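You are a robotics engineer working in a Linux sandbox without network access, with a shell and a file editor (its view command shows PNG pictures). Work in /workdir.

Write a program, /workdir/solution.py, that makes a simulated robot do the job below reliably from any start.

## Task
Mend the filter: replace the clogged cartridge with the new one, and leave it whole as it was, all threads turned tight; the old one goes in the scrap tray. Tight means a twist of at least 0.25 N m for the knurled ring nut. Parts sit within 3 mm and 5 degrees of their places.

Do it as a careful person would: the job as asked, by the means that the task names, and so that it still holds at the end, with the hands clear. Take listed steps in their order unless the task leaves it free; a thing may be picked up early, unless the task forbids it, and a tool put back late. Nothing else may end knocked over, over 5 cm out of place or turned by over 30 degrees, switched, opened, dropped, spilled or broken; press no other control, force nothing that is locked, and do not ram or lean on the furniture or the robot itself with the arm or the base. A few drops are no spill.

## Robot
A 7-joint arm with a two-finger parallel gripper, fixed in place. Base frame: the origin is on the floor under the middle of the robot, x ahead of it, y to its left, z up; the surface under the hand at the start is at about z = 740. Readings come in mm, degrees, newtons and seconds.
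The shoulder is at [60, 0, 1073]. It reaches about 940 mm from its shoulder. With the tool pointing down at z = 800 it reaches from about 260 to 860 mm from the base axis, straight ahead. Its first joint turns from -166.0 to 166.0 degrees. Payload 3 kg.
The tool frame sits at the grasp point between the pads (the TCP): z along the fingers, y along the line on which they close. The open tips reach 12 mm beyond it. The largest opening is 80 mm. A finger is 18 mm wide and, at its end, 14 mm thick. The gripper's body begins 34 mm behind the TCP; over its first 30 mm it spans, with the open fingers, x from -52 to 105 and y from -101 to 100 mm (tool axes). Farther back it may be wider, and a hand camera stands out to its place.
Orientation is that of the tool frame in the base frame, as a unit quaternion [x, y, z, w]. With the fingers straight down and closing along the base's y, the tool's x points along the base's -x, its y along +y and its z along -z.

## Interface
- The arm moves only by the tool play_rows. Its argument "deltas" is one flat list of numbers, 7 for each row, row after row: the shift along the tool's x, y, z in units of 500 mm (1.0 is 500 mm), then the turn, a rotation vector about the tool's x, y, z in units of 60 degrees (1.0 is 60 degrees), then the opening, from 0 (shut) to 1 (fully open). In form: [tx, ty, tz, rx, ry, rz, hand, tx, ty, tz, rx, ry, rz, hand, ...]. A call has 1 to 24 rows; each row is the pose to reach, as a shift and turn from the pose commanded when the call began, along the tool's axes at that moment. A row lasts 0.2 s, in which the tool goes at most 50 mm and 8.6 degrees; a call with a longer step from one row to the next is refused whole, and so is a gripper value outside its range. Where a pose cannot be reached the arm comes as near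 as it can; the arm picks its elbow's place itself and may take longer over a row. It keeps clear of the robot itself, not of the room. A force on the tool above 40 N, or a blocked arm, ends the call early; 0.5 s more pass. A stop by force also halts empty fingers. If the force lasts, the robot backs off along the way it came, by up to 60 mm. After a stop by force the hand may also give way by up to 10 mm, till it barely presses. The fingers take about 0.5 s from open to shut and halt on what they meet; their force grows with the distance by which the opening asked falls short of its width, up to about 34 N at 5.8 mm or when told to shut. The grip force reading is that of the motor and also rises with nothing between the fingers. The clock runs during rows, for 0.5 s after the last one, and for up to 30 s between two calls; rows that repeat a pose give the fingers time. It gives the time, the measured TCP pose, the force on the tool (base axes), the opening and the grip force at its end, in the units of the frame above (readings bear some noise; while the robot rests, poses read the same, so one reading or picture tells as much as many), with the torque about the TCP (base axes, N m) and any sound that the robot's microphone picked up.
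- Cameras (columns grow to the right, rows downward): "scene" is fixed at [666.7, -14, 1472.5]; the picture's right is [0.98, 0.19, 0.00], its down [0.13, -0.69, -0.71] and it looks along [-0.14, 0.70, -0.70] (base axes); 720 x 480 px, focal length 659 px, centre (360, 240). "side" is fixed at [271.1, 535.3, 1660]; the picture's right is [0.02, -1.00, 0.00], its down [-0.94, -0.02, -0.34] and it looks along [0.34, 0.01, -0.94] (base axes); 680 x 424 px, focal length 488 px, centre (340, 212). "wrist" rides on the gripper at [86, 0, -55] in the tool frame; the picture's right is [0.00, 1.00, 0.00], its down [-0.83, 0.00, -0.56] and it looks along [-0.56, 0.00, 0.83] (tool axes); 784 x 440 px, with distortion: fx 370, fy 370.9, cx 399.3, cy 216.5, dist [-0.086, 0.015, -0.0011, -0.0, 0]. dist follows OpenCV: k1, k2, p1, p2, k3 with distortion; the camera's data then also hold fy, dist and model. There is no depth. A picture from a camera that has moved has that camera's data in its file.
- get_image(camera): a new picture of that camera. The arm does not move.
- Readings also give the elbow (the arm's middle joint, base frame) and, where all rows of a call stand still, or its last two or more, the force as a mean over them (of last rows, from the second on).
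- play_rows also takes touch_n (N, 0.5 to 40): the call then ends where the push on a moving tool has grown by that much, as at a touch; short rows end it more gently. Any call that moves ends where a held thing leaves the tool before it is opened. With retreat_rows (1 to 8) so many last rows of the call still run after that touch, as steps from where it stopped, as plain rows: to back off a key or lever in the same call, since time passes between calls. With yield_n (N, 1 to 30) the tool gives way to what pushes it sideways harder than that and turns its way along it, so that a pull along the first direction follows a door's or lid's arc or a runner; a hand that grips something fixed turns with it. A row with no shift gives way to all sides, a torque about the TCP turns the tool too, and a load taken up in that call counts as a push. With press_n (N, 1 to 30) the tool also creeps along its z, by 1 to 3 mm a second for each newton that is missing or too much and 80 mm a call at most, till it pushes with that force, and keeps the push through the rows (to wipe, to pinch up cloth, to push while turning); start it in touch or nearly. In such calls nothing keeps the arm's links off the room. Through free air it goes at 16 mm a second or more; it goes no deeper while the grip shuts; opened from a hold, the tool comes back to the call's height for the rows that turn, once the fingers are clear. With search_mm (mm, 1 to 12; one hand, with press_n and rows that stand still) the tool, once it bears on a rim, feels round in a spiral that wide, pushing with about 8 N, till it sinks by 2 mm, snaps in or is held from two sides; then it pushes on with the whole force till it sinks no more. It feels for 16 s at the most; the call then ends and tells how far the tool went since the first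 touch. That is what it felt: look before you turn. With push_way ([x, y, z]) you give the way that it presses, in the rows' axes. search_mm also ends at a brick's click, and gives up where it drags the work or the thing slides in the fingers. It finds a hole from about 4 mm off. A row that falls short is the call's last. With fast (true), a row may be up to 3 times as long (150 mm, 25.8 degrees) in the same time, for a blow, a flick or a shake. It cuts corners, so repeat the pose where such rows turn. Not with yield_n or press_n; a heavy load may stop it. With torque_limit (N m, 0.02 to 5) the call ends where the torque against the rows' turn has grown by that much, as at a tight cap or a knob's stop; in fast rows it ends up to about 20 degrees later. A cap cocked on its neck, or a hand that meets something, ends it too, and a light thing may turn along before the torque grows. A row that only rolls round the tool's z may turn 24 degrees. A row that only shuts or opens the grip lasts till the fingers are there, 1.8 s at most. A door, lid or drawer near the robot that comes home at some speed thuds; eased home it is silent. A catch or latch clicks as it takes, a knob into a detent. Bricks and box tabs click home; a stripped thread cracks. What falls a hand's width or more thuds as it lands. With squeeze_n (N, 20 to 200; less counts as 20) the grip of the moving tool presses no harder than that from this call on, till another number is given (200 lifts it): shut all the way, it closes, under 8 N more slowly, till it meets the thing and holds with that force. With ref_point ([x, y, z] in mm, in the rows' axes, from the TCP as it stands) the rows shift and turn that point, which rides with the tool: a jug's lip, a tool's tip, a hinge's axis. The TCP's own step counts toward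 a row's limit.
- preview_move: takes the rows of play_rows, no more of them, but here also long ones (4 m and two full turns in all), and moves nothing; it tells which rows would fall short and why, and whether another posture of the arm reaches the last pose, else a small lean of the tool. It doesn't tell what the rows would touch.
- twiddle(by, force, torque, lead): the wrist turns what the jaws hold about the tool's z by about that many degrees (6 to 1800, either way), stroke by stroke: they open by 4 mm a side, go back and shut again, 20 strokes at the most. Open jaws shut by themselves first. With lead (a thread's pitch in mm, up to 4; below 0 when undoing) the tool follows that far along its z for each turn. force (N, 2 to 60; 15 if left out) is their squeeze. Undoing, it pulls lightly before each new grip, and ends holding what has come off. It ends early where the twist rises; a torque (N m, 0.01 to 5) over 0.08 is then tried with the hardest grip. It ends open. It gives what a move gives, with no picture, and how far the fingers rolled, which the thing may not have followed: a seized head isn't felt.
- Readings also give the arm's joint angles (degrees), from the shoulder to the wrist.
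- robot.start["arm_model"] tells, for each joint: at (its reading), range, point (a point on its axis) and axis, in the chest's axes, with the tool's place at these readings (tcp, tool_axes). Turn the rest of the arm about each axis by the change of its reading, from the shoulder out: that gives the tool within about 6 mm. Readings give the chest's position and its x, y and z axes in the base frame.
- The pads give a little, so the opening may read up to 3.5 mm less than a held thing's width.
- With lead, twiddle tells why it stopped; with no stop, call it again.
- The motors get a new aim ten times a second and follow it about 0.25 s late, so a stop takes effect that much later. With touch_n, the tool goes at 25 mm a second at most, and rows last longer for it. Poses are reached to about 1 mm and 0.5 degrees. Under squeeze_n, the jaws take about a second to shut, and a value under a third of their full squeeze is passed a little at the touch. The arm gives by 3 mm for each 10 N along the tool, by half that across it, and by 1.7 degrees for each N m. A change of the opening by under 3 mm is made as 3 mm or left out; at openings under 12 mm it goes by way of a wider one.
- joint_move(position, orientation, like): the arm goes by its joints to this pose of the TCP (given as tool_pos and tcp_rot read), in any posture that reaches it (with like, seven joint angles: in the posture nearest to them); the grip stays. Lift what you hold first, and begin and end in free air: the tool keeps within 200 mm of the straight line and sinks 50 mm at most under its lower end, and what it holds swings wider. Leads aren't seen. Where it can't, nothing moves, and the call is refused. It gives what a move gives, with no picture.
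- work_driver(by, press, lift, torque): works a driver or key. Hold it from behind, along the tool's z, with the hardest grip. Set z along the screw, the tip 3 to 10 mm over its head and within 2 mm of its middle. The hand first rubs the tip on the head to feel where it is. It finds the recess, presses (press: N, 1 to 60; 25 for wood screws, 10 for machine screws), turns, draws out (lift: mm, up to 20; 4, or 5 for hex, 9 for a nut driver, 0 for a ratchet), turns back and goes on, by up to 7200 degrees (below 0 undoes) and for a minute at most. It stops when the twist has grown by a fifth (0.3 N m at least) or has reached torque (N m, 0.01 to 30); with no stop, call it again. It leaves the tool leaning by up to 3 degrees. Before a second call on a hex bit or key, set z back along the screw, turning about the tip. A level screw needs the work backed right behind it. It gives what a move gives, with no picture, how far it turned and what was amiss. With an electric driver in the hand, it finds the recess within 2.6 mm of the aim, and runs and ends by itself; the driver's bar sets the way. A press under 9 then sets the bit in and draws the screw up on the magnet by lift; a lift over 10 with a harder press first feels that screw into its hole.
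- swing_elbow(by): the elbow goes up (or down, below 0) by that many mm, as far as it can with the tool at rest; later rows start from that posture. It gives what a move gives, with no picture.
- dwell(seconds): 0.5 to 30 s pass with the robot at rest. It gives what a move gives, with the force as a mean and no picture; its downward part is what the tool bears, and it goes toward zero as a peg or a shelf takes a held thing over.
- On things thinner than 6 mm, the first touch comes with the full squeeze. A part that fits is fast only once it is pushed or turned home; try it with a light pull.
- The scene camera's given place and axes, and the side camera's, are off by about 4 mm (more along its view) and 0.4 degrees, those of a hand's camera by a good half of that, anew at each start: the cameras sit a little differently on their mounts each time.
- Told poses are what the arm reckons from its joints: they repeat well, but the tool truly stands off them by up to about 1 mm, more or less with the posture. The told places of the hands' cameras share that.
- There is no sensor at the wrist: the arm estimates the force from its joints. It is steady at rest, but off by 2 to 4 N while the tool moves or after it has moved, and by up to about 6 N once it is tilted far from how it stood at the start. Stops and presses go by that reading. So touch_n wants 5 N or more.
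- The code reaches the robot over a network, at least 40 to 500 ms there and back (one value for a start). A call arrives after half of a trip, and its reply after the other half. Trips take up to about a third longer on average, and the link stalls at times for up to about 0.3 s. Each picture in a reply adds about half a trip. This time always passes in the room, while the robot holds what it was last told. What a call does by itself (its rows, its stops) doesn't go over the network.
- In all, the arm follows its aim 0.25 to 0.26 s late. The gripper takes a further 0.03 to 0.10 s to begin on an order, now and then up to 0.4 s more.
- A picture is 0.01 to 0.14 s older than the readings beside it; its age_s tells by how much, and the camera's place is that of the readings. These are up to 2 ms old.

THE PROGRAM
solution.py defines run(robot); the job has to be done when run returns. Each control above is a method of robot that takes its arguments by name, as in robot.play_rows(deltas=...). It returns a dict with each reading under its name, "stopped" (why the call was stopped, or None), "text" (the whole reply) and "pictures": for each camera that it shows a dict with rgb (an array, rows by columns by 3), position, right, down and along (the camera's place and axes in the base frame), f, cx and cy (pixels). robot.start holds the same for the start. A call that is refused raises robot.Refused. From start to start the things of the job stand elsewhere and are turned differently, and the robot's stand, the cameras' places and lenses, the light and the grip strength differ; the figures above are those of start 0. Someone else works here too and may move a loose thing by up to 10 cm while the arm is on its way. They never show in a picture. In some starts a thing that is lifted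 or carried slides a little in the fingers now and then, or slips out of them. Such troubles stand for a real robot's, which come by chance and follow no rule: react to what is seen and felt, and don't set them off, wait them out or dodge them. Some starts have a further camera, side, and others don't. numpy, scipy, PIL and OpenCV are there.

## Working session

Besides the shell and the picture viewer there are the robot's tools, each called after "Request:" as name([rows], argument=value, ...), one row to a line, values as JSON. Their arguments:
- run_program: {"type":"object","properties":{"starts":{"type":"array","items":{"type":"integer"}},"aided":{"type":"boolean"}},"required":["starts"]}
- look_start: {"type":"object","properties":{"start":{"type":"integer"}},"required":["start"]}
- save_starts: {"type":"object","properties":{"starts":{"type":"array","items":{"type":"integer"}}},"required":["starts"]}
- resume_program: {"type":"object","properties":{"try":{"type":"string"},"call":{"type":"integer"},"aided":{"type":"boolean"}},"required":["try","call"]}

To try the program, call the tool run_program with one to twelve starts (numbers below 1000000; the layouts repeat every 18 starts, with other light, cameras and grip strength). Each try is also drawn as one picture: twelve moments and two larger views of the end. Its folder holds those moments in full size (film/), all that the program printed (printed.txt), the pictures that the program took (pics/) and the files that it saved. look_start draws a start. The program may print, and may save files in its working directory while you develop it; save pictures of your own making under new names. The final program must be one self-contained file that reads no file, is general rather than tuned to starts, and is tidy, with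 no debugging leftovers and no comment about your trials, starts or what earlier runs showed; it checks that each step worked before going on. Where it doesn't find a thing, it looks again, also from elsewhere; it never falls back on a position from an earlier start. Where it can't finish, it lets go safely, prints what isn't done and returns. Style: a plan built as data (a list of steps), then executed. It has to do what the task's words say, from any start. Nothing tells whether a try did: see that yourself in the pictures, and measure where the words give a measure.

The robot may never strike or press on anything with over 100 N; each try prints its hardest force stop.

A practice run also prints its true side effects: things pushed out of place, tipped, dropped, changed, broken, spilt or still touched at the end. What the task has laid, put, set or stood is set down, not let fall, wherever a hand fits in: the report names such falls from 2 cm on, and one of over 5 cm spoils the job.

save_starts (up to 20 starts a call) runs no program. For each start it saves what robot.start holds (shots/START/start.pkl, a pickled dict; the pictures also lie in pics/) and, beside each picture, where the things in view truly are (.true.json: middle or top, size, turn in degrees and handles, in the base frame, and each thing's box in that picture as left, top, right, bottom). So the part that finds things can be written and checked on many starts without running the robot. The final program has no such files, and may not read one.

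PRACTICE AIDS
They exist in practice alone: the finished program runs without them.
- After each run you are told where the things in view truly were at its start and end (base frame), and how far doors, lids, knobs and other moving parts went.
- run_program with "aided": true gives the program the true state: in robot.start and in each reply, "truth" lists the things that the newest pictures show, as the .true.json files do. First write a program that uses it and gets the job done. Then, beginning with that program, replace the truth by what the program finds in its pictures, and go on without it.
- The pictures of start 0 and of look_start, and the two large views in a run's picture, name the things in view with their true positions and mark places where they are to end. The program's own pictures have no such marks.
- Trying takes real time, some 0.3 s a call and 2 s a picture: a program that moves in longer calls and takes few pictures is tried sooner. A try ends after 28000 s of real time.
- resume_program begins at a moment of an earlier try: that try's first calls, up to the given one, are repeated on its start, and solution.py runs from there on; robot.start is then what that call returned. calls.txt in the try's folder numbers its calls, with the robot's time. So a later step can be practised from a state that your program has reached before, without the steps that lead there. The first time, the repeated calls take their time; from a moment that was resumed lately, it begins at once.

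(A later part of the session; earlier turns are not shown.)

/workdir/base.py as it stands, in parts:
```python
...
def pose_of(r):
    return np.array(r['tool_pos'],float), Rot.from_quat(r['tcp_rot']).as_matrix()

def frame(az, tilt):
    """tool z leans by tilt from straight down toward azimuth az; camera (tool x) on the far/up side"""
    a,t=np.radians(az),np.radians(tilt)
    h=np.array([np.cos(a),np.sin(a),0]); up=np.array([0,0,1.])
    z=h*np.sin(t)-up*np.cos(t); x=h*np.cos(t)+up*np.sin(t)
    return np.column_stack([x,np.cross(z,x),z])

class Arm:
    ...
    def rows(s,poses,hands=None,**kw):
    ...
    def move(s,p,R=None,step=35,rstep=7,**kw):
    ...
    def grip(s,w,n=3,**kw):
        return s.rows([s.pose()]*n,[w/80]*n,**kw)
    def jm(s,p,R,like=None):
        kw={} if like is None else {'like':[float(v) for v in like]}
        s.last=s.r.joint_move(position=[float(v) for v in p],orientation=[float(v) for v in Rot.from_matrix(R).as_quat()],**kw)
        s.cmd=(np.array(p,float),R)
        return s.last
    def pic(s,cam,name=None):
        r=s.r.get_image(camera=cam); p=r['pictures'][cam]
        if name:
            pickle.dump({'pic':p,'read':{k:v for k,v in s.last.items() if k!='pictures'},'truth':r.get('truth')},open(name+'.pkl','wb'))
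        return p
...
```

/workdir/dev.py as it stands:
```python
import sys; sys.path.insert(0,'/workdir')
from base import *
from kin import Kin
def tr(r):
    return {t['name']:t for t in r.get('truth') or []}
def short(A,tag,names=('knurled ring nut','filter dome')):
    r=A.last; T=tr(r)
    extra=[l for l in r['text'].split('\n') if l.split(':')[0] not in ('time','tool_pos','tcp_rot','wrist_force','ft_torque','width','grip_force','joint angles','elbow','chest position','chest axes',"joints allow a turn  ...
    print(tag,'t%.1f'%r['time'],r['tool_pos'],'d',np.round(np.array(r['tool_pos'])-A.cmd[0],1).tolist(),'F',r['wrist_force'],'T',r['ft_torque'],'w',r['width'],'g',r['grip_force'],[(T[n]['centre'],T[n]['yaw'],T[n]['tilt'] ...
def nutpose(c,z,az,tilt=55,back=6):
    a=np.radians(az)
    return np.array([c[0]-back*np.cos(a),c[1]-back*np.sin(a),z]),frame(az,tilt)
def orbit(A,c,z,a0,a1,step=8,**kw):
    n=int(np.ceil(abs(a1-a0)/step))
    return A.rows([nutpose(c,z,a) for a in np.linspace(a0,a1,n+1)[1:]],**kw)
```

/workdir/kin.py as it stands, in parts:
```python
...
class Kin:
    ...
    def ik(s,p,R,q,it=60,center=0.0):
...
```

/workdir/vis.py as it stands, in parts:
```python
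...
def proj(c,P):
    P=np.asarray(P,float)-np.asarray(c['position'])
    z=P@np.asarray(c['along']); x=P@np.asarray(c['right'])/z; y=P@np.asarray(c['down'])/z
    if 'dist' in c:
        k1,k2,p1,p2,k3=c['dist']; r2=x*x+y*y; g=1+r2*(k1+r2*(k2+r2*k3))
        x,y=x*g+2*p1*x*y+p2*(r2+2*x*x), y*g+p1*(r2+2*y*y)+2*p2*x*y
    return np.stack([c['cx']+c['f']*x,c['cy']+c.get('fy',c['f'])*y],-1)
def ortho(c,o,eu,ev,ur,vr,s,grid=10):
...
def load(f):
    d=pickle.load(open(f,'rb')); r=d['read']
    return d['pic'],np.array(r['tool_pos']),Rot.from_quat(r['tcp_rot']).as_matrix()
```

Request:
resume_program(try="005_start4", call=147, aided=true)

```text
start 4: the program ran to its end; ended at 310 s after 35 calls; force stops 0; side effects: none; picture: runs/006_start4/film.png
truly, at the start (base frame, mm): new cartridge middle [654.0, -174.0, 767.0], turned -79.0 degrees; filter dome middle [640.0, -50.0, 827.0], turned -90.0 degrees; knurled ring nut middle [640.0, -50.0, 793.0], turned -90.0 degrees; clogged cartridge middle [640.0, -50.0, 817.0], turned -90.0 degrees; oilf scrap top [655.0, 141.0, 744.0], turned -74.0 degrees; scrap tray middle [655.0, 141.0, 754.0], turned -74.0 degrees
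truly, at the end (base frame, mm): new cartridge middle [654.0, -174.0, 767.0], turned -79.0 degrees; filter dome middle [640.0, -50.0, 827.0], turned -90.0 degrees; knurled ring nut middle [640.0, -50.0, 804.0], turned 139.0 degrees; clogged cartridge middle [640.0, -50.0, 817.0], turned -90.0 degrees; oilf scrap top [655.0, 141.0, 744.0], turned -74.0 degrees; scrap tray middle [655.0, 141.0, 754.0], turned -74.0 degrees; leaflet middle [876.0, -147.0, 873.0], turned -98.0 degrees
['stopped', 'text', 'time', 'tool_pos', 'tcp_rot', 'wrist_force', 'ft_torque', 'width', 'grip_force', 'joint angles', 'elbow', "joints allow a turn about the tool's z of", 'chest position', 'chest axes', 'truth', 'pictures', 'arm_model']
pull24 t259.3 [635.4, -47.8, 807.4] d [0.6, -0.8, -2.3] F [-0.1, 2.4, -14.4] T [-0.04, 0.37, -0.1] w 59.5 g 31.8 [([640.0, -50.0, 803.0], -141.0, 0)]  
      dF [ -0.9   1.2 -14.3] dz 0.1
pull25 t269.7 [635.1, -47.6, 807.7] d [0.3, -0.6, -2.4] F [-0.1, 2.7, -12.2] T [0.06, 0.39, -0.11] w 59.3 g 32.3 [([640.0, -50.0, 804.0], -71.0, 0)]  
      dF [ -0.4   1.2 -13.7] dz 0.1
pull26 t279.6 [635.4, -47.7, 808.4] d [0.6, -0.7, -2.1] F [0.1, 1.6, -13.3] T [0.0, 0.18, 0.1] w 59.4 g 32.0 [([640.0, -50.0, 804.0], -1.0, 0)]  
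      dF [ -0.7   1.4 -14. ] dz 0.1
pull27 t289.9 [635.4, -48.1, 808.8] d [0.6, -1.1, -2.1] F [-2.1, 0.0, -13.2] T [0.15, 0.11, 0.17] w 59.0 g 31.5 [([640.0, -50.0, 804.0], 69.0, 0)]  
      dF [ -3.2   2.1 -14.4] dz 0.1
pull28 t300.4 [635.2, -47.4, 812.7] d [0.4, -0.4, 1.4] F [0.4, 0.4, -1.1] T [-0.11, 0.17, -0.09] w 58.6 g 32.2 [([640.0, -50.0, 808.0], 139.0, 0)]  
      dF [ 0.  -0.5 -2.2] dz 3.5
open t302.6 [635.3, -47.6, 809.1] d [0.5, -0.6, 1.8] F [-0.1, 0.0, 1.2] T [-0.08, 0.29, -0.04] w 71.6 g 0.2 [([640.0, -50.0, 804.0], 139.0, 0), ([640.0, -50.0, 827.0], -90.0, 0)]  ['mean force: [-0.16, -0.03, 0.98]']
off t303.8 [596.5, -26.7, 831.7] d [-0.2, -1.6, 1.7] F [0.2, -1.4, -0.8] T [0.13, 0.14, 0.13] w 71.6 g 0.0 [([640.0, -50.0, 804.0], 139.0, 0), ([640.0, -50.0, 827.0], -90.0, 0)]  
above t309.5 [639.9, -50.1, 909.9] d [-0.1, -0.1, -0.1] F [-0.3, -1.0, -0.1] T [0.15, 0.16, 0.13] w 71.6 g 0.1 [([640.0, -50.0, 804.0], 139.0, 0), ([640.0, -50.0, 827.0], -90.0, 0)]
```

```bash
cd /workdir; tail -n 3 runs/006_start4/calls.txt
cat > solution.py <<'E'
import sys; sys.path.insert(0,'/workdir')
from dev import *
def run(robot):
    A=Arm(robot); T=tr(robot.start)
    c=np.array([640,-50,0.]); D=frame(180,0)
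    N=('knurled ring nut','filter dome','clogged cartridge')
    A.move([640,-50,843],D,step=15); A.grip(0,1); short(A,'grip',N); A.pic('wrist','w0')
    A.move([640,-50,850],D,step=4); short(A,'l1',N)
    A.move([640,-50,865],D,step=4); short(A,'l2',N)
    A.move([640,-50,925],D,step=10); short(A,'l3',N); A.pic('wrist','w1'); A.pic('scene','s1')
    A.move([520,-50,925],D,step=20)
    A.move([520,-50,815],D,step=20); short(A,'over',N); A.pic('wrist','w2')
    A.move([520,-50,785],D,touch_n=6); short(A,'down',N); A.pic('wrist','w3')
    A.grip(70,1); short(A,'rel',N)
    A.move([520,-50,900],D,step=20); A.pic('wrist','w4'); short(A,'up',N)
    A.move([640,-50,900],D); A.pic('wrist','w5')
    N=('clogged cartridge',)
    A.move([640,-50,830],D,step=15); A.grip(0,1); short(A,'grip',N); A.pic('wrist','w6')
    for z in (832,834,838,845,855,890):
        A.move([640,-50,z],D,step=4); short(A,'l',N)
    A.pic('wrist','w7'); A.pic('scene','s7')
    A.move([655,141,890],D,step=20); A.move([655,141,800],D,step=20); A.move([655,141,775],D,touch_n=6); short(A,'tray',N)
    A.grip(50,1); A.move([655,141,900],D,step=20); short(A,'up',N); A.grip(80,1)
    A.move([640,-50,850],D); A.pic('wrist','w8')
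E
```

```text
180 305.6 s play_rows
181 309.5 s joint_move
182 309.6 s get_image
```

Request:
resume_program(try="006_start4", call=181, aided=true)

```text
start 4: the program ran to its end; ended at 354 s after 37 calls; force stops 0; side effects: none; picture: runs/007_start4/film.png
truly, at the start (base frame, mm): new cartridge middle [654.0, -174.0, 767.0], turned -79.0 degrees; filter dome middle [640.0, -50.0, 827.0], turned -90.0 degrees; knurled ring nut middle [640.0, -50.0, 793.0], turned -90.0 degrees; clogged cartridge middle [640.0, -50.0, 817.0], turned -90.0 degrees; oilf scrap top [655.0, 141.0, 744.0], turned -74.0 degrees; scrap tray middle [655.0, 141.0, 754.0], turned -74.0 degrees
truly, at the end (base frame, mm): new cartridge middle [654.0, -174.0, 767.0], turned -79.0 degrees; filter dome middle [520.0, -50.0, 777.0], turned -90.0 degrees; knurled ring nut middle [520.0, -50.0, 749.0], turned 139.0 degrees; clogged cartridge middle [656.0, 141.0, 771.0], turned -90.0 degrees; oilf scrap top [655.0, 141.0, 744.0], turned -74.0 degrees; scrap tray middle [655.0, 141.0, 754.0], turned -74.0 degrees; leaflet middle [876.0, -147.0, 873.0], turned -98.0 degrees
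2.0 g 32.0 [([520.0, -50.0, 749.0], 139.0, 0), ([520.0, -50.0, 777.0], -90.0, 0), ([640.0, -50.0, 817.0], -90.0, 0)] stopped in row 1: the force on the tool changed by as much as was asked; the commanded pose now lies on the row's line, as far along as the tool got ["stopped in row 1: the force on the tool changed by as much as was asked; the commanded pose now lies on the row's line, as far along as the tool got"]
rel t325.7 [520.2, -50.2, 792.1] d [0.0, 0.0, -0.1] F [-0.1, 1.0, 3.0] T [0.04, 0.23, 0.08] w 69.9 g 0.2 [([520.0, -50.0, 749.0], 139.0, 0), ([520.0, -50.0, 777.0], -90.0, 0), ([640.0, -50.0, 817.0], -90.0, 0)]  ['mean force: [-0.11, 1.01, 3.06]']
up t327.6 [519.5, -49.6, 900.3] d [-0.5, 0.4, 0.3] F [0.5, 0.7, 0.4] T [-0.01, 0.28, 0.05] w 69.9 g 0.1 [([520.0, -50.0, 749.0], 139.0, 0), ([520.0, -50.0, 777.0], -90.0, 0), ([640.0, -50.0, 817.0], -90.0, 0)]  
grip t332.8 [640.0, -49.3, 829.9] d [0.0, 0.7, -0.1] F [-0.2, 0.3, 2.6] T [0.0, 0.21, 0.15] w 30.0 g 31.8 [([640.0, -49.0, 818.0], -90.0, 0)]  ['mean force: [-0.35, 0.3, 2.59]']
l t334.0 [640.2, -49.6, 831.8] d [0.2, 0.4, -0.2] F [0.2, 0.6, 1.0] T [-0.04, 0.24, 0.17] w 30.0 g 31.7 [([640.0, -49.0, 820.0], -90.0, 0)]  
l t334.9 [640.0, -49.6, 833.8] d [0.0, 0.4, -0.2] F [0.0, 0.4, 0.4] T [-0.01, 0.12, 0.03] w 30.0 g 31.9 [([640.0, -49.0, 822.0], -90.0, 0)]  
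l t335.8 [639.8, -49.8, 837.7] d [-0.2, 0.2, -0.3] F [-0.3, 0.6, 0.2] T [0.02, 0.2, 0.09] w 30.0 g 32.4 [([640.0, -49.0, 825.0], -90.0, 0)]  
l t336.9 [640.0, -49.6, 844.6] d [0.0, 0.4, -0.4] F [-1.4, 0.6, 0.0] T [-0.03, -0.05, 0.16] w 30.0 g 32.2 [([640.0, -49.0, 832.0], -90.0, 0)]  
l t338.2 [640.4, -49.8, 854.6] d [0.4, 0.2, -0.4] F [-0.6, 1.1, -0.7] T [-0.05, 0.14, 0.09] w 30.0 g 32.7 [([640.0, -49.0, 842.0], -90.0, 0)]  
l t340.6 [640.0, -49.5, 889.7] d [0.0, 0.5, -0.3] F [-0.6, -0.3, 0.2] T [0.1, 0.26, 0.22] w 30.0 g 32.0 [([640.0, -49.0, 878.0], -90.0, 0)]  
tray t347.5 [655.8, 140.9, 783.7] d [0.0, 0.0, 0.0] F [-0.1, 0.3, 1.5] T [0.09, 0.09, 0.09] w 30.0 g 32.2 [([656.0, 141.0, 772.0], -90.0, 0)] stopped in row 1: the force on the tool changed by as much as was asked; the commanded pose now lies on the row's line, as far along as the tool got ["stopped in row 1: the force on the tool changed by as much as was asked; the commanded pose now lies on the row's line, as far along as the tool got"]
up t350.6 [654.7, 141.2, 899.7] d [-0.3, 0.2, -0.3] F [-0.5, 0.1, 0.6] T [0.09, 0.13, 0.11] w 50.1 g 0.0 [([656.0, 141.0, 771.0], -90.0, 0)]
```

```bash
cd /workdir; head -n 6 runs/007_start4/printed.txt | cut -c1-270; python3 - <<'E'
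from vis import *
ims=[load(f'runs/007_start4/{n}.pkl')[0]['rgb'][:440,:720,::-1] if n[0]=='s' else load(f'runs/007_start4/{n}.pkl')[0]['rgb'][:,32:752,::-1] for n in ['w1','s1','w4','w5','w7','w8']]
cv2.imwrite('v/m.png',np.vstack([np.hstack(ims[i:i+2]) for i in (0,2,4)]))
E
```

```text
grip t312.8 [640.0, -49.9, 842.6] d [0.0, 0.1, -0.4] F [-0.5, 0.7, 2.1] T [0.13, 0.2, 0.16] w 42.0 g 32.3 [([640.0, -50.0, 804.0], 139.0, 0), ([640.0, -49.0, 827.0], -90.0, 0), ([640.0, -50.0, 817.0], -90.0, 0)]  ['mean force: [-0.42, 0.56, 2.13]']
l1 t314.2 [639.9, -50.0, 849.3] d [-0.1, 0.0, -0.7] F [-1.2, 0.6, 0.1] T [-0.07, -0.06, 0.11] w 42.0 g 31.4 [([640.0, -50.0, 804.0], 139.0, 0), ([640.0, -49.0, 834.0], -90.0, 0), ([640.0, -50.0, 817.0], -90.0, 0)]  
l2 t315.7 [639.7, -49.8, 864.2] d [-0.3, 0.2, -0.8] F [-0.6, 0.0, -2.5] T [0.08, 0.08, 0.05] w 42.0 g 32.3 [([640.0, -50.0, 815.0], 139.0, 0), ([640.0, -49.0, 849.0], -90.0, 0), ([640.0, -50.0, 817.0], -90.0, 0)]  
l3 t317.6 [640.0, -49.4, 924.6] d [0.0, 0.6, -0.4] F [0.0, 0.4, -1.3] T [0.0, 0.16, 0.16] w 42.0 g 32.4 [([640.0, -49.0, 876.0], 139.0, 0), ([640.0, -49.0, 909.0], -90.0, 0), ([640.0, -50.0, 817.0], -90.0, 0)]  
over t322.0 [520.7, -50.1, 815.3] d [0.7, -0.1, 0.3] F [0.6, 1.3, 0.3] T [-0.09, 0.18, 0.1] w 42.0 g 31.6 [([521.0, -50.0, 766.0], 139.0, 0), ([521.0, -50.0, 800.0], -90.0, 0), ([640.0, -50.0, 817.0], -90.0, 0)]  
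down t324.3 [520.2, -50.2, 792.2] d [0.0, 0.0, 0.0] F [0.0, 1.0, 2.8] T [0.04, 0.25, 0.06] w 42.0 g 32.0 [([520.0, -50.0, 749.0], 139.0, 0), ([520.0, -50.0, 777.0], -90.0, 0), ([640.0, -50.0, 817.0], -90.0, 0)] stopped in row 1: the force on the tool changed by as much 
```

View /workdir/v/m.png

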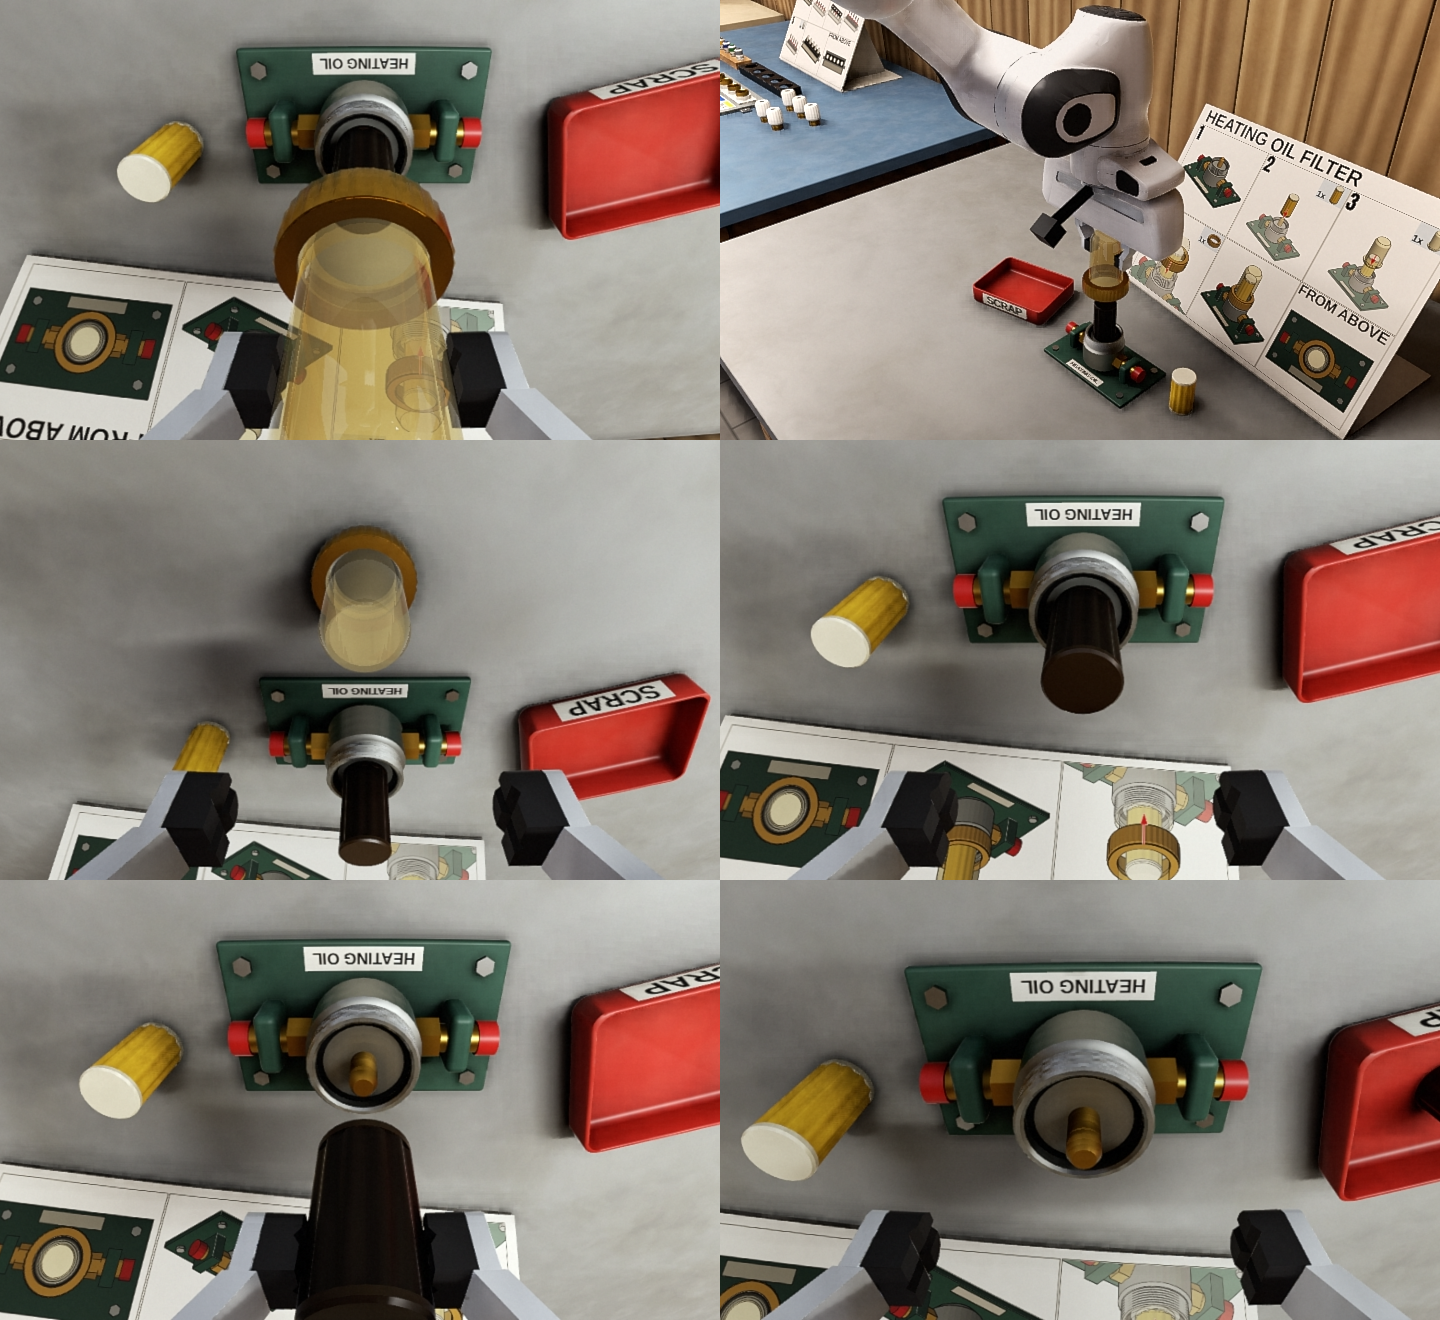

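```bash
cd /workdir; tail -n 2 runs/007_start4/calls.txt
python3 - <<'E'
s=open('dev.py').read()
s=s.replace("r['stopped'] or '',extra or ''","[e[:110] for e in extra if not e.startswith('mean force')] or ''")
open('dev.py','w').write(s)
E
cat > solution.py <<'E'
import sys; sys.path.insert(0,'/workdir')
from dev import *
def run(robot):
    A=Arm(robot); T=tr(robot.start); K=Kin(robot.start)
    c=np.array([640,-50,0.]); D=frame(180,0)
    N=('new cartridge',)
    A.move([640,-50,900],D); A.move([654,-174,880],D); A.move([654,-174,780],D,step=15); A.grip(0,1); short(A,'grip',N)
    A.move([654,-174,880],D,step=15); A.move([640,-50,880],D,step=15); A.move([640,-50,860],D,step=15); short(A,'over',N); A.pic('wrist','w0')
    A.move([640,-50,822],D,touch_n=8,step=5); short(A,'in',N); A.pic('wrist','w1')
    A.grip(70,1); short(A,'rel',N); A.move([640,-50,900],D,step=15)
    N=('knurled ring nut','filter dome')
    A.move([520,-50,900],D); A.move([520,-50,793],D,step=15); A.grip(0,1); short(A,'grip',N)
    A.move([520,-50,920],D,step=15); A.move([640,-50,920],D,step=15); short(A,'over',N)
    A.move([640,-50,835],D,touch_n=8,step=5); short(A,'in',N); A.pic('wrist','w2')
    A.grip(80,1); A.move([640,-50,910],D,step=15); short(A,'up',N)
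    rad=np.degrees(np.arctan2(c[1],c[0]-60))
    a0,a1=rad-95,rad-25
    p,R=nutpose(c,900,a1,back=60)
    q,e=K.ik(p,R,[rad,30,0,125,-130,40,-20])
    A.jm(p,R,q); short(A,'pre',N)
    A.move(*nutpose(c,830,a1,back=40))
    z=807
    A.move(*nutpose(c,z,a1),step=8); short(A,'at',N)
    N=('knurled ring nut',)
    for k in range(27):
        A.grip(0,1)
        z-=70/360*2
        orbit(A,c,z,a1,a0,torque_limit=0.6)
        short(A,'turn%d'%k,N)
        if k<3:
            p0=np.array(A.last['tool_pos'])
            A.rows([nutpose(c,z+3,a0)]*2); short(A,'  pull%d'%k,N)
            A.rows([nutpose(c,z,a0)]*2)
        A.grip(72,1)
        if A.last['stopped']: break
        orbit(A,c,z,a0,a1)
E
```

```text
217 353.6 s play_rows
218 353.9 s get_image
```

Request:
resume_program(try="007_start4", call=217, aided=true)

```text
start 4: the program ran to its end; ended at 614 s after 138 calls; force stops 0; side effects: none; picture: runs/008_start4/film.png
truly, at the start (base frame, mm): new cartridge middle [654.0, -174.0, 767.0], turned -79.0 degrees; filter dome middle [640.0, -50.0, 827.0], turned -90.0 degrees; knurled ring nut middle [640.0, -50.0, 793.0], turned -90.0 degrees; clogged cartridge middle [640.0, -50.0, 817.0], turned -90.0 degrees; oilf scrap top [655.0, 141.0, 744.0], turned -74.0 degrees; scrap tray middle [655.0, 141.0, 754.0], turned -74.0 degrees
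truly, at the end (base frame, mm): new cartridge middle [640.0, -50.0, 817.0], turned -79.0 degrees; filter dome middle [641.0, -50.0, 827.0], turned -90.0 degrees; knurled ring nut middle [640.0, -50.0, 794.0], turned 50.0 degrees; clogged cartridge middle [656.0, 141.0, 771.0], turned -90.0 degrees; oilf scrap top [655.0, 141.0, 744.0], turned -74.0 degrees; scrap tray middle [655.0, 141.0, 754.0], turned -74.0 degrees; leaflet middle [876.0, -147.0, 873.0], turned -98.0 degrees
 802.7] d [0.1, -0.1, -0.0] F [-2.5, -0.6, 1.4] T [0.05, -0.1, 0.3] w 58.6 g 32.3 [([640.0, -50.0, 800.0], 92.0, 0)] 
turn11 t492.9 [641.2, -44.3, 802.4] d [0.2, -0.2, 0.1] F [-1.2, -1.2, 1.4] T [-0.12, 0.14, 0.14] w 59.1 g 31.8 [([640.0, -50.0, 800.0], 22.0, 0)] 
turn12 t500.8 [640.8, -44.5, 801.7] d [-0.2, -0.4, -0.2] F [-1.0, -0.9, 2.1] T [0.13, -0.24, 0.1] w 59.1 g 32.2 [([640.0, -50.0, 799.0], -48.0, 0)] 
turn13 t508.6 [640.9, -44.7, 801.7] d [-0.1, -0.6, 0.1] F [-0.8, -0.6, 1.7] T [0.11, -0.01, 0.16] w 59.3 g 32.4 [([640.0, -50.0, 799.0], -118.0, 0)] 
turn14 t516.4 [641.0, -44.4, 800.7] d [-0.0, -0.3, -0.5] F [-1.6, -1.3, 2.9] T [0.24, 0.08, 0.23] w 59.5 g 32.4 [([640.0, -50.0, 799.0], 172.0, 0)] 
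turn15 t524.2 [640.8, -45.1, 800.2] d [-0.2, -1.0, -0.6] F [-2.6, 0.4, 1.9] T [0.25, -0.11, 0.13] w 59.5 g 31.8 [([640.0, -50.0, 798.0], 102.0, 0)] 
turn16 t531.9 [641.1, -44.5, 800.7] d [0.1, -0.4, 0.3] F [-3.0, -0.9, 3.3] T [0.14, -0.14, 0.21] w 59.4 g 32.0 [([640.0, -50.0, 798.0], 32.0, 0)] 
turn17 t539.5 [640.8, -44.8, 800.0] d [-0.2, -0.7, 0.0] F [-1.6, -0.8, 2.5] T [0.07, -0.05, 0.16] w 59.4 g 31.6 [([640.0, -50.0, 798.0], -38.0, 0)] 
turn18 t547.4 [640.9, -44.9, 799.1] d [-0.1, -0.8, -0.5] F [-2.1, 0.2, 2.8] T [0.13, -0.16, 0.19] w 59.0 g 31.5 [([640.0, -50.0, 797.0], -109.0, 0)] 
turn19 t555.1 [641.0, -44.5, 798.5] d [-0.0, -0.4, -0.7] F [-2.6, 1.7, 2.9] T [-0.04, -0.1, 0.22] w 58.6 g 31.8 [([640.0, -50.0, 797.0], -179.0, 0)] 
turn20 t563.1 [641.0, -45.0, 798.8] d [-0.0, -0.9, -0.0] F [0.1, -1.4, 2.2] T [0.11, 0.04, 0.17] w 59.3 g 32.2 [([640.0, -50.0, 796.0], 111.0, 0)] 
turn21 t571.0 [640.9, -45.0, 798.5] d [-0.1, -0.9, 0.1] F [-3.2, 0.5, 2.2] T [-0.04, -0.07, 0.14] w 59.1 g 31.9 [([640.0, -50.0, 796.0], 41.0, 0)] 
turn22 t579.0 [641.0, -45.0, 797.9] d [-0.0, -0.9, -0.2] F [-2.1, -0.2, 1.7] T [0.1, 0.05, 0.14] w 59.5 g 32.0 [([640.0, -50.0, 796.0], -30.0, 0)] 
turn23 t587.4 [641.0, -44.8, 797.2] d [-0.0, -0.7, -0.5] F [-1.1, -0.3, 2.2] T [0.11, 0.16, -0.01] w 59.5 g 32.1 [([640.0, -50.0, 795.0], -100.0, 0)] 
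turn24 t594.9 [640.8, -45.2, 796.7] d [-0.2, -1.1, -0.6] F [-4.8, -2.0, 2.6] T [0.24, 0.18, 0.26] w 59.5 g 31.2 [([640.0, -50.0, 795.0], -170.0, 0)] 
turn25 t602.7 [640.9, -45.0, 796.8] d [-0.1, -0.9, -0.1] F [-2.6, -0.6, 4.3] T [0.25, 0.16, 0.19] w 59.3 g 32.2 [([640.0, -50.0, 794.0], 120.0, 0)] 
turn26 t610.4 [640.7, -45.5, 796.7] d [-0.3, -1.4, 0.2] F [-4.1, -1.3, 4.1] T [0.21, -0.12, 0.41] w 59.4 g 32.1 [([640.0, -50.0, 794.0], 50.0, 0)]
```

```bash
cd /workdir; head -n 16 runs/008_start4/printed.txt | cut -c1-240; tail -n 2 runs/008_start4/calls.txt
cat > solution.py <<'E'
import sys; sys.path.insert(0,'/workdir')
from dev import *
def run(robot):
    A=Arm(robot); T=tr(robot.start); K=Kin(robot.start)
    c=np.array([640,-50,0.])
    rad=np.degrees(np.arctan2(c[1],c[0]-60))
    a0,a1=rad-95,rad-25
    z=807-27*70/360*2
    A.cmd=nutpose(c,z,a1); A.hand=.9
    N=('knurled ring nut',)
    def tz():
        r=A.last; p=np.array(r['tool_pos'])-np.array([c[0],c[1],z]); R=pose_of(r)[1]
        return 'Tz %.2f lag %.2f'%(r['ft_torque'][2]+np.cross(p/1000,r['wrist_force'])[2], np.degrees(Rot.from_matrix(R@A.cmd[1].T).as_rotvec()[2]))
    A.grip(0,1); z-=.4; orbit(A,c,z,a1,a0); short(A,'turn',N); A.grip(72,1); orbit(A,c,z,a0,a1-30); z-=.4
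    A.grip(0,1); orbit(A,c,z,a1-30,a0); short(A,'turn',N); A.grip(72,1); orbit(A,c,z,a0,a1)
    A.grip(0,1); a=a1
    for k in range(30):
        orbit(A,c,z,a,a-2); a-=2
        r=A.last; print(k,a1-a,tz(),r['wrist_force'],r['ft_torque'],tr(r)[N[0]]['yaw'],r['width'],[l for l in r['text'].split('\n') if 'sound' in l or 'hear' in l])
        if float(tz().split()[1])>1.6: break
E
```

```text
grip t359.9 [654.0, -174.5, 779.8] d [0.0, -0.5, -0.2] F [-0.5, 0.6, 1.9] T [0.07, 0.06, 0.15] w 29.5 g 32.1 [([654.0, -174.0, 768.0], -79.0, 0)] 
over t365.6 [640.4, -50.5, 860.0] d [0.4, -0.5, 0.0] F [-0.5, 0.7, 1.4] T [-0.07, 0.04, 0.08] w 29.4 g 32.6 [([640.0, -50.0, 848.0], -79.0, 0)] 
in t368.4 [640.3, -50.4, 829.8] d [0.0, 0.0, 0.0] F [-1.4, 0.7, 2.6] T [0.01, -0.03, 0.28] w 29.4 g 32.0 [([640.0, -50.0, 818.0], -79.0, 0)] ['stopped in row 8: the force on the tool changed by as much as was asked; the commanded pose now l
rel t369.7 [640.3, -50.4, 829.8] d [0.0, 0.0, 0.0] F [-1.3, 0.7, 1.8] T [0.03, -0.03, 0.29] w 69.4 g 0.2 [([640.0, -50.0, 817.0], -79.0, 0)] 
grip t377.2 [519.7, -49.3, 792.6] d [-0.3, 0.7, -0.4] F [0.6, 0.8, 3.1] T [-0.04, 0.19, 0.18] w 42.0 g 32.5 [([520.0, -50.0, 749.0], 139.0, 0), ([520.0, -49.0, 777.0], -90.0, 1)] 
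over t382.1 [640.3, -49.4, 919.8] d [0.3, 0.6, -0.2] F [-1.9, 1.9, 0.1] T [-0.07, -0.03, 0.05] w 42.0 g 32.2 [([640.0, -50.0, 871.0], 139.0, 1), ([641.0, -49.0, 905.0], -90.0, 1)] 
in t386.3 [640.5, -50.0, 842.2] d [0.0, 0.0, 0.0] F [-0.6, 1.2, 2.5] T [-0.18, 0.17, 0.21] w 42.0 g 32.0 [([640.0, -50.0, 804.0], 140.0, 0), ([641.0, -50.0, 827.0], -90.0, 0)] ['stopped in row 17: the force on the tool changed by as much as
up t389.4 [639.3, -49.5, 909.8] d [-0.7, 0.5, -0.2] F [-1.5, -0.2, -1.3] T [0.14, 0.0, 0.19] w 80.0 g 0.1 [([640.0, -50.0, 804.0], 140.0, 0), ([641.0, -50.0, 827.0], -90.0, 0)] 
pre t393.3 [588.4, -20.2, 899.8] d [0.4, -0.1, -0.2] F [-0.3, -1.3, 1.7] T [0.18, 0.07, 0.2] w 80.0 g 0.1 [([640.0, -50.0, 804.0], 140.0, 0), ([641.0, -50.0, 827.0], -90.0, 0)] 
at t396.5 [634.9, -47.2, 807.0] d [0.1, -0.2, 0.0] F [-1.3, 0.4, 2.3] T [-0.06, 0.29, 0.11] w 80.0 g 0.1 [([640.0, -50.0, 804.0], 140.0, 0), ([641.0, -50.0, 827.0], -90.0, 0)] 
turn0 t400.7 [640.9, -44.4, 806.5] d [-0.1, -0.3, -0.1] F [-3.2, 1.1, 2.2] T [-0.1, -0.11, 0.41] w 58.8 g 32.0 [([640.0, -50.0, 804.0], 70.0, 0)] 
  pull0 t401.8 [640.9, -44.4, 806.5] d [-0.1, -0.3, -3.1] F [0.0, 2.7, -8.1] T [-0.07, -0.13, 0.46] w 58.8 g 31.8 [([640.0, -50.0, 804.0], 70.0, 0)] 
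turn1 t410.8 [641.2, -44.0, 806.1] d [0.2, 0.1, -0.1] F [-2.3, -0.7, 3.4] T [0.21, -0.14, 0.42] w 58.8 g 32.4 [([640.0, -50.0, 804.0], 0.0, 0)] 
  pull1 t411.9 [641.2, -44.0, 806.1] d [0.2, 0.1, -3.1] F [1.0, 0.4, -7.0] T [0.08, -0.12, 0.38] w 58.8 g 31.7 [([640.0, -50.0, 804.0], 0.0, 0)] 
turn2 t420.7 [640.8, -44.9, 805.5] d [-0.2, -0.8, -0.3] F [-2.0, -1.5, 2.6] T [0.16, -0.11, 0.3] w 59.3 g 32.0 [([640.0, -50.0, 803.0], -70.0, 0)] 
  pull2 t421.8 [640.8, -44.9, 805.6] d [-0.2, -0.8, -3.2] F [0.3, 0.7, -8.1] T [0.1, -0.13, 0.35] w 59.3 g 32.4 [([640.0, -50.0, 803.0], -70.0, 0)] 
354 611.5 s play_rows
355 614.0 s play_rows
```

Request:
resume_program(try="008_start4", call=355, aided=true)

```text
start 4: the program ran to its end; ended at 657 s after 39 calls; force stops 0; side effects: oilf ring is still touched; picture: runs/009_start4/film.png
truly, at the start (base frame, mm): new cartridge middle [654.0, -174.0, 767.0], turned -79.0 degrees; filter dome middle [640.0, -50.0, 827.0], turned -90.0 degrees; knurled ring nut middle [640.0, -50.0, 793.0], turned -90.0 degrees; clogged cartridge middle [640.0, -50.0, 817.0], turned -90.0 degrees; oilf scrap top [655.0, 141.0, 744.0], turned -74.0 degrees; scrap tray middle [655.0, 141.0, 754.0], turned -74.0 degrees
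truly, at the end (base frame, mm): new cartridge middle [640.0, -50.0, 817.0], turned -79.0 degrees; filter dome middle [641.0, -50.0, 827.0], turned -90.0 degrees; knurled ring nut middle [640.0, -50.0, 793.0], turned -47.0 degrees; clogged cartridge middle [656.0, 141.0, 771.0], turned -90.0 degrees; scrap tray middle [655.0, 141.0, 754.0], turned -74.0 degrees; leaflet middle [876.0, -147.0, 873.0], turned -98.0 degrees
[-2.4, -0.9, 2.2] T [0.02, 0.0, 0.22] w 58.8 g 31.9 [([640.0, -50.0, 794.0], -20.0, 0)] 
turn t623.8 [640.7, -44.8, 794.9] d [-0.3, -0.7, -0.8] F [-2.9, 1.4, 0.8] T [-0.22, 0.61, 0.27] w 59.1 g 31.6 [([640.0, -50.0, 793.0], -46.0, 0)] 
0 2.0 Tz 0.75 lag 0.57 [-4.1, -1.1, 2.3] [0.25, 0.3, 0.73] -46.0 59.1 []
1 4.0 Tz 0.68 lag 0.30 [-2.3, -2.1, 1.9] [0.42, 0.3, 0.67] -46.0 58.8 []
2 6.0 Tz 1.35 lag 1.05 [-2.3, -3.3, 1.3] [0.43, 0.06, 1.33] -46.0 58.8 []
3 8.0 Tz 1.06 lag 1.85 [-3.1, -3.8, 1.6] [0.09, 0.48, 1.04] -46.0 58.8 []
4 10.0 Tz 1.34 lag 1.61 [-1.2, -4.3, 1.2] [0.07, 0.21, 1.32] -47.0 59.1 []
5 12.0 Tz 0.39 lag 1.65 [0.0, -4.4, 0.3] [-0.44, 0.65, 0.38] -47.0 59.5 []
6 14.0 Tz 1.01 lag 1.17 [-1.6, -3.4, -0.6] [0.03, -0.03, 0.99] -47.0 59.5 []
7 16.0 Tz 0.91 lag 1.14 [-3.4, -2.3, 0.3] [0.09, 0.19, 0.89] -47.0 59.7 []
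8 18.0 Tz 0.83 lag 1.01 [-4.4, -2.8, 1.3] [0.28, 0.27, 0.8] -47.0 59.7 []
9 20.0 Tz 0.64 lag 0.51 [-1.8, -3.6, 0.9] [0.49, 0.0, 0.62] -47.0 59.7 []
10 22.0 Tz 0.23 lag 0.67 [1.0, -4.3, 0.4] [-0.17, 0.54, 0.22] -47.0 59.5 []
11 24.0 Tz 0.71 lag 0.77 [-2.4, -3.1, -0.1] [-0.04, 0.25, 0.69] -47.0 59.4 []
12 26.0 Tz 0.70 lag 0.20 [-3.2, -2.8, 1.5] [0.26, 0.04, 0.67] -47.0 59.0 []
13 28.0 Tz 0.86 lag 0.51 [-4.0, 0.1, 1.9] [0.31, 0.07, 0.84] -47.0 58.8 []
14 30.0 Tz 0.34 lag 1.04 [-4.3, 1.6, 2.3] [-0.02, 0.83, 0.32] -47.0 58.8 []
15 32.0 Tz 1.10 lag 1.08 [-2.2, -1.6, 1.1] [0.26, -0.2, 1.09] -47.0 59.0 []
16 34.0 Tz 1.19 lag 1.29 [-2.0, -3.2, 0.9] [0.16, -0.24, 1.18] -47.0 59.3 []
17 36.0 Tz 0.92 lag 1.20 [-2.8, -2.3, 0.8] [0.21, -0.2, 0.9] -47.0 59.4 []
18 38.0 Tz 0.85 lag 1.01 [-1.1, -2.9, 2.5] [0.18, -0.02, 0.84] -47.0 59.5 []
19 40.0 Tz 0.91 lag 1.21 [-2.0, -3.1, 2.8] [0.09, 0.09, 0.9] -47.0 59.5 []
20 42.0 Tz 0.90 lag 0.75 [-4.0, -2.2, 1.8] [0.28, -0.18, 0.88] -47.0 59.5 []
21 44.0 Tz 1.10 lag 0.56 [-4.3, -1.9, 2.2] [0.4, -0.46, 1.08] -47.0 59.5 []
22 46.0 Tz 0.43 lag 0.98 [-2.0, -0.6, 2.6] [0.16, 0.42, 0.42] -47.0 59.5 []
23 48.0 Tz 0.85 lag 1.04 [-5.3, -0.6, 2.4] [0.28, -0.11, 0.82] -47.0 59.4 []
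24 50.0 Tz 0.84 lag 1.18 [-3.3, 0.9, 1.3] [0.26, -0.03, 0.82] -47.0 59.1 []
25 52.0 Tz 0.87 lag 0.63 [-5.7, 2.2, 3.2] [0.25, 0.08, 0.83] -47.0 58.9 []
26 54.0 Tz 1.17 lag 1.57 [-2.3, 2.5, 2.6] [0.29, 0.05, 1.16] -47.0 59.0 []
27 56.0 Tz 0.58 lag 1.07 [-2.3, 1.7, 3.4] [0.11, 0.74, 0.57] -47.0 59.1 []
28 58.0 Tz 1.11 lag 1.33 [-4.0, 1.0, 1.9] [0.16, -0.05, 1.09] -47.0 59.4 []
29 60.0 Tz 1.25 lag 1.41 [-3.5, -1.0, 3.3] [0.27, 0.19, 1.23] -47.0 59.4 []
```

```bash
cd /workdir; python3 - <<'E'
from vis import *
import glob
for f in glob.glob('runs/00[2-7]*/*.pkl'):
    d=pickle.load(open(f,'rb'))
    L=[t for t in d['truth'] or [] if t['name']=='leaflet']
    if L: print(f,L); break
c=pickle.load(open('shots/4/start.pkl','rb'))['pictures']
yaw=np.radians(-98); u=np.array([np.cos(yaw),np.sin(yaw),0]); n=np.array([-np.sin(yaw),np.cos(yaw),0])
ims=[]
for lean in (20,25):
    v=n*np.sin(np.radians(lean))+np.array([0,0,np.cos(np.radians(lean))])
    for cam in ('scene','side'):
        ims.append(ortho(c[cam],[876,-147,873],u,-v,(-240,240),(-180,180),1.6,grid=20))
cv2.imwrite('v/m.png',np.vstack([np.hstack(ims[:2]),np.hstack(ims[2:])]))
E
```

```text
runs/005_start4/s1.pkl [{'name': 'leaflet', 'centre': [876.0, -147.0, 873.0], 'size': [420.0, 193.0, 265.0], 'yaw': -98.0, 'tilt': 0, 'foot_top_z': [740.0, 1005.0]}]
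```

View /workdir/v/m.png

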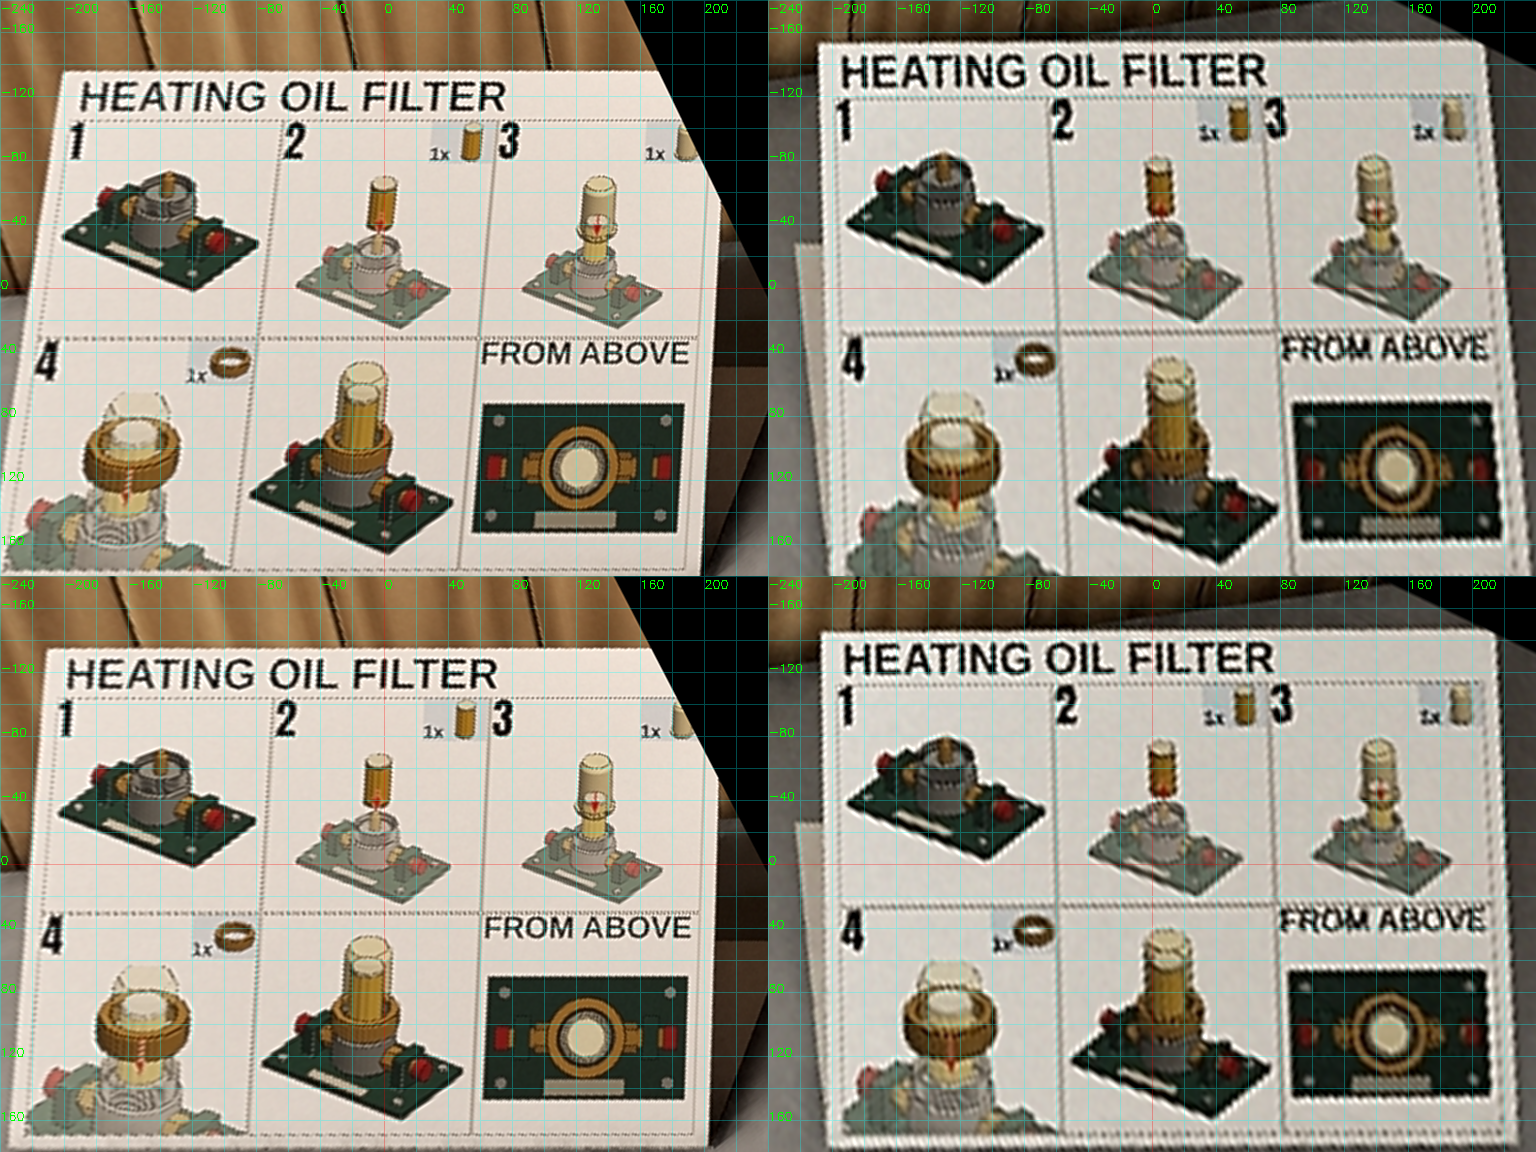

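```bash
cd /workdir; cat > data.py <<'E'
import pickle,json,glob,numpy as np
def start(s):
    d=pickle.load(open(f'shots/{s}/start.pkl','rb')); th={}
    for f in glob.glob(f'shots/{s}/pics/*.true.json'):
        for t in json.load(open(f))['things']: th[t['name']]=t
    return d,th
E
python3 - <<'E'
from vis import *
from data import *
np.set_printoptions(precision=2,suppress=True,linewidth=200)
for s in range(0,18):
    d,T=start(s)
    for cam in ('scene','wrist'):
        c=d['pictures'][cam]; im=cv2.GaussianBlur(c['rgb'].astype(np.float32),(0,0),0.7)
        f=np.array(T['filter dome']['centre']); y=np.radians(T['filter dome']['yaw']); u=np.array([np.cos(y),np.sin(y),0]); n=np.array([-np.sin(y),np.cos(y),0])
        def col(P):
            q=proj(c,np.atleast_2d(P)); q=np.round(q).astype(int); ok=(q[:,0]>=0)&(q[:,1]>=0)&(q[:,0]<im.shape[1])&(q[:,1]<im.shape[0])
            return np.median(im[q[ok,1],q[ok,0]],0) if ok.any() else np.full(3,np.nan)
        o=np.array([f[0],f[1],746])
        tab=col([o-n*k+u*j-[0,0,6] for k in (80,120,160) for j in (-100,0,100)])
        w=tab/tab.mean()
        g=col([o-n*k+u*j for k in (25,35) for j in (-45,-40,40,45)])
        t=np.array(T['oilf scrap']['top']); r=col([t+[a,b,0] for a in(-10,10) for b in (-10,10)])
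        nc=np.array(T['new cartridge']['centre']); v=np.array(c['position'])-nc; v[2]=0; v/=np.linalg.norm(v)
        ye=col([nc+v*15+[0,0,k] for k in (-10,0,10)])
        v=np.array(c['position'])-f; v[2]=0; v/=np.linalg.norm(v)
        br=col([f+v*30+[0,0,-34+k] for k in (-3,0,3)])
        if s%2==0 or s in(3,7): print(s,cam[0],'tab',tab.astype(int),'green',(g/w).round(),'red',(r/w).round(),'yel',(ye/w).round(),'brass',(br/w).round(),'cap',(col(nc+[0,0,28])/w).round())
E
```

```text
0 s tab [150 137 125] green [50. 74. 65.] red [206.  70.  60.] yel [147. 111.  24.] brass [55. 42. 11.] cap [234. 256. 261.]
0 w tab [146 133 122] green [39. 64. 51.] red [200.  66.  54.] yel [201. 185.  53.] brass [85. 60. 13.] cap [224. 242. 245.]
2 s tab [167 157 142] green [34. 54. 42.] red [182.  55.  43.] yel [185. 159.  37.] brass [69. 43.  7.] cap [165. 170. 167.]
2 w tab [182 168 151] green [46. 71. 57.] red [201.  58.  46.] yel [219. 195.  56.] brass [94. 66. 13.] cap [233. 247. 245.]
3 s tab [198 189 179] green [ 68. 101.  84.] red [224.  67.  55.] yel [217. 181.  47.] brass [83. 58.  8.] cap [241. 254. 267.]
3 w tab [185 183 177] green [62. 92. 76.] red [212.  58.  45.] yel [223. 193.  56.] brass [96. 64. 13.] cap [250. 253. 252.]
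4 s tab [145 136 128] green [33. 53. 44.] red [180.  49.  38.] yel [87. 58.  2.] brass [73. 50. 11.] cap [208. 208. 197.]
4 w tab [147 145 140] green [35. 58. 48.] red [195.  54.  42.] yel [158. 123.  25.] brass [93. 65. 15.] cap [221. 221. 209.]
6 s tab [157 149 134] green [45. 67. 55.] red [173.  53.  43.] yel [184. 162.  56.] brass [92. 64. 16.] cap [216. 223. 226.]
6 w tab [185 170 152] green [45. 71. 57.] red [192.  54.  42.] yel [215. 190.  54.] brass [102.  69.  14.] cap [233. 250. 249.]
7 s tab [164 150 133] green [46. 71. 58.] red [183.  55.  44.] yel [159. 125.  20.] brass [65. 49. 16.] cap [227. 237. 241.]
7 w tab [211 200 183] green [61. 97. 80.] red [238.  71.  57.] yel [239. 213.  59.] brass [114.  83.  23.] cap [nan nan nan]
8 s tab [163 158 150] green [33. 57. 46.] red [206.  69.  57.] yel [197. 163.  38.] brass [95. 67. 18.] cap [245. 247. 241.]
8 w tab [151 145 133] green [33. 53. 43.] red [167.  55.  45.] yel [195. 169.  46.] brass [79. 54.  9.] cap [225. 226. 222.]
10 s tab [170 160 146] green [67. 87. 76.] red [180.  64.  55.] yel [137.  99.  12.] brass [57. 33.  3.] cap [221. 224. 222.]
10 w tab [196 182 164] green [48. 73. 58.] red [201.  56.  42.] yel [210. 180.  50.] brass [101.  71.  12.] cap [235. 250. 246.]
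12 s tab [193 190 188] green [61. 93. 77.] red [211.  54.  40.] yel [214. 182.  58.] brass [ 98. 100.  94.] cap [251. 253. 237.]
12 w tab [197 199 196] green [61. 95. 79.] red [221.  66.  53.] yel [204. 172.  72.] brass [129.  90.  23.] cap [253. 252. 250.]
14 s tab [173 160 139] green [51. 74. 59.] red [196.  63.  50.] yel [119.  83.   7.] brass [74. 49. 13.] cap [230. 250. 260.]
14 w tab [156 143 124] green [39. 63. 49.] red [178.  57.  43.] yel [178. 156.  35.] brass [90. 62. 10.] cap [210. 230. 241.]
16 s tab [162 160 146] green [57. 77. 67.] red [182.  67.  60.] yel [98. 68. 14.] brass [29. 30. 11.] cap [232. 241. 255.]
16 w tab [147 140 125] green [30. 52. 41.] red [163.  42.  32.] yel [184. 161.  43.] brass [61. 42.  6.] cap [217. 225. 230.]
```

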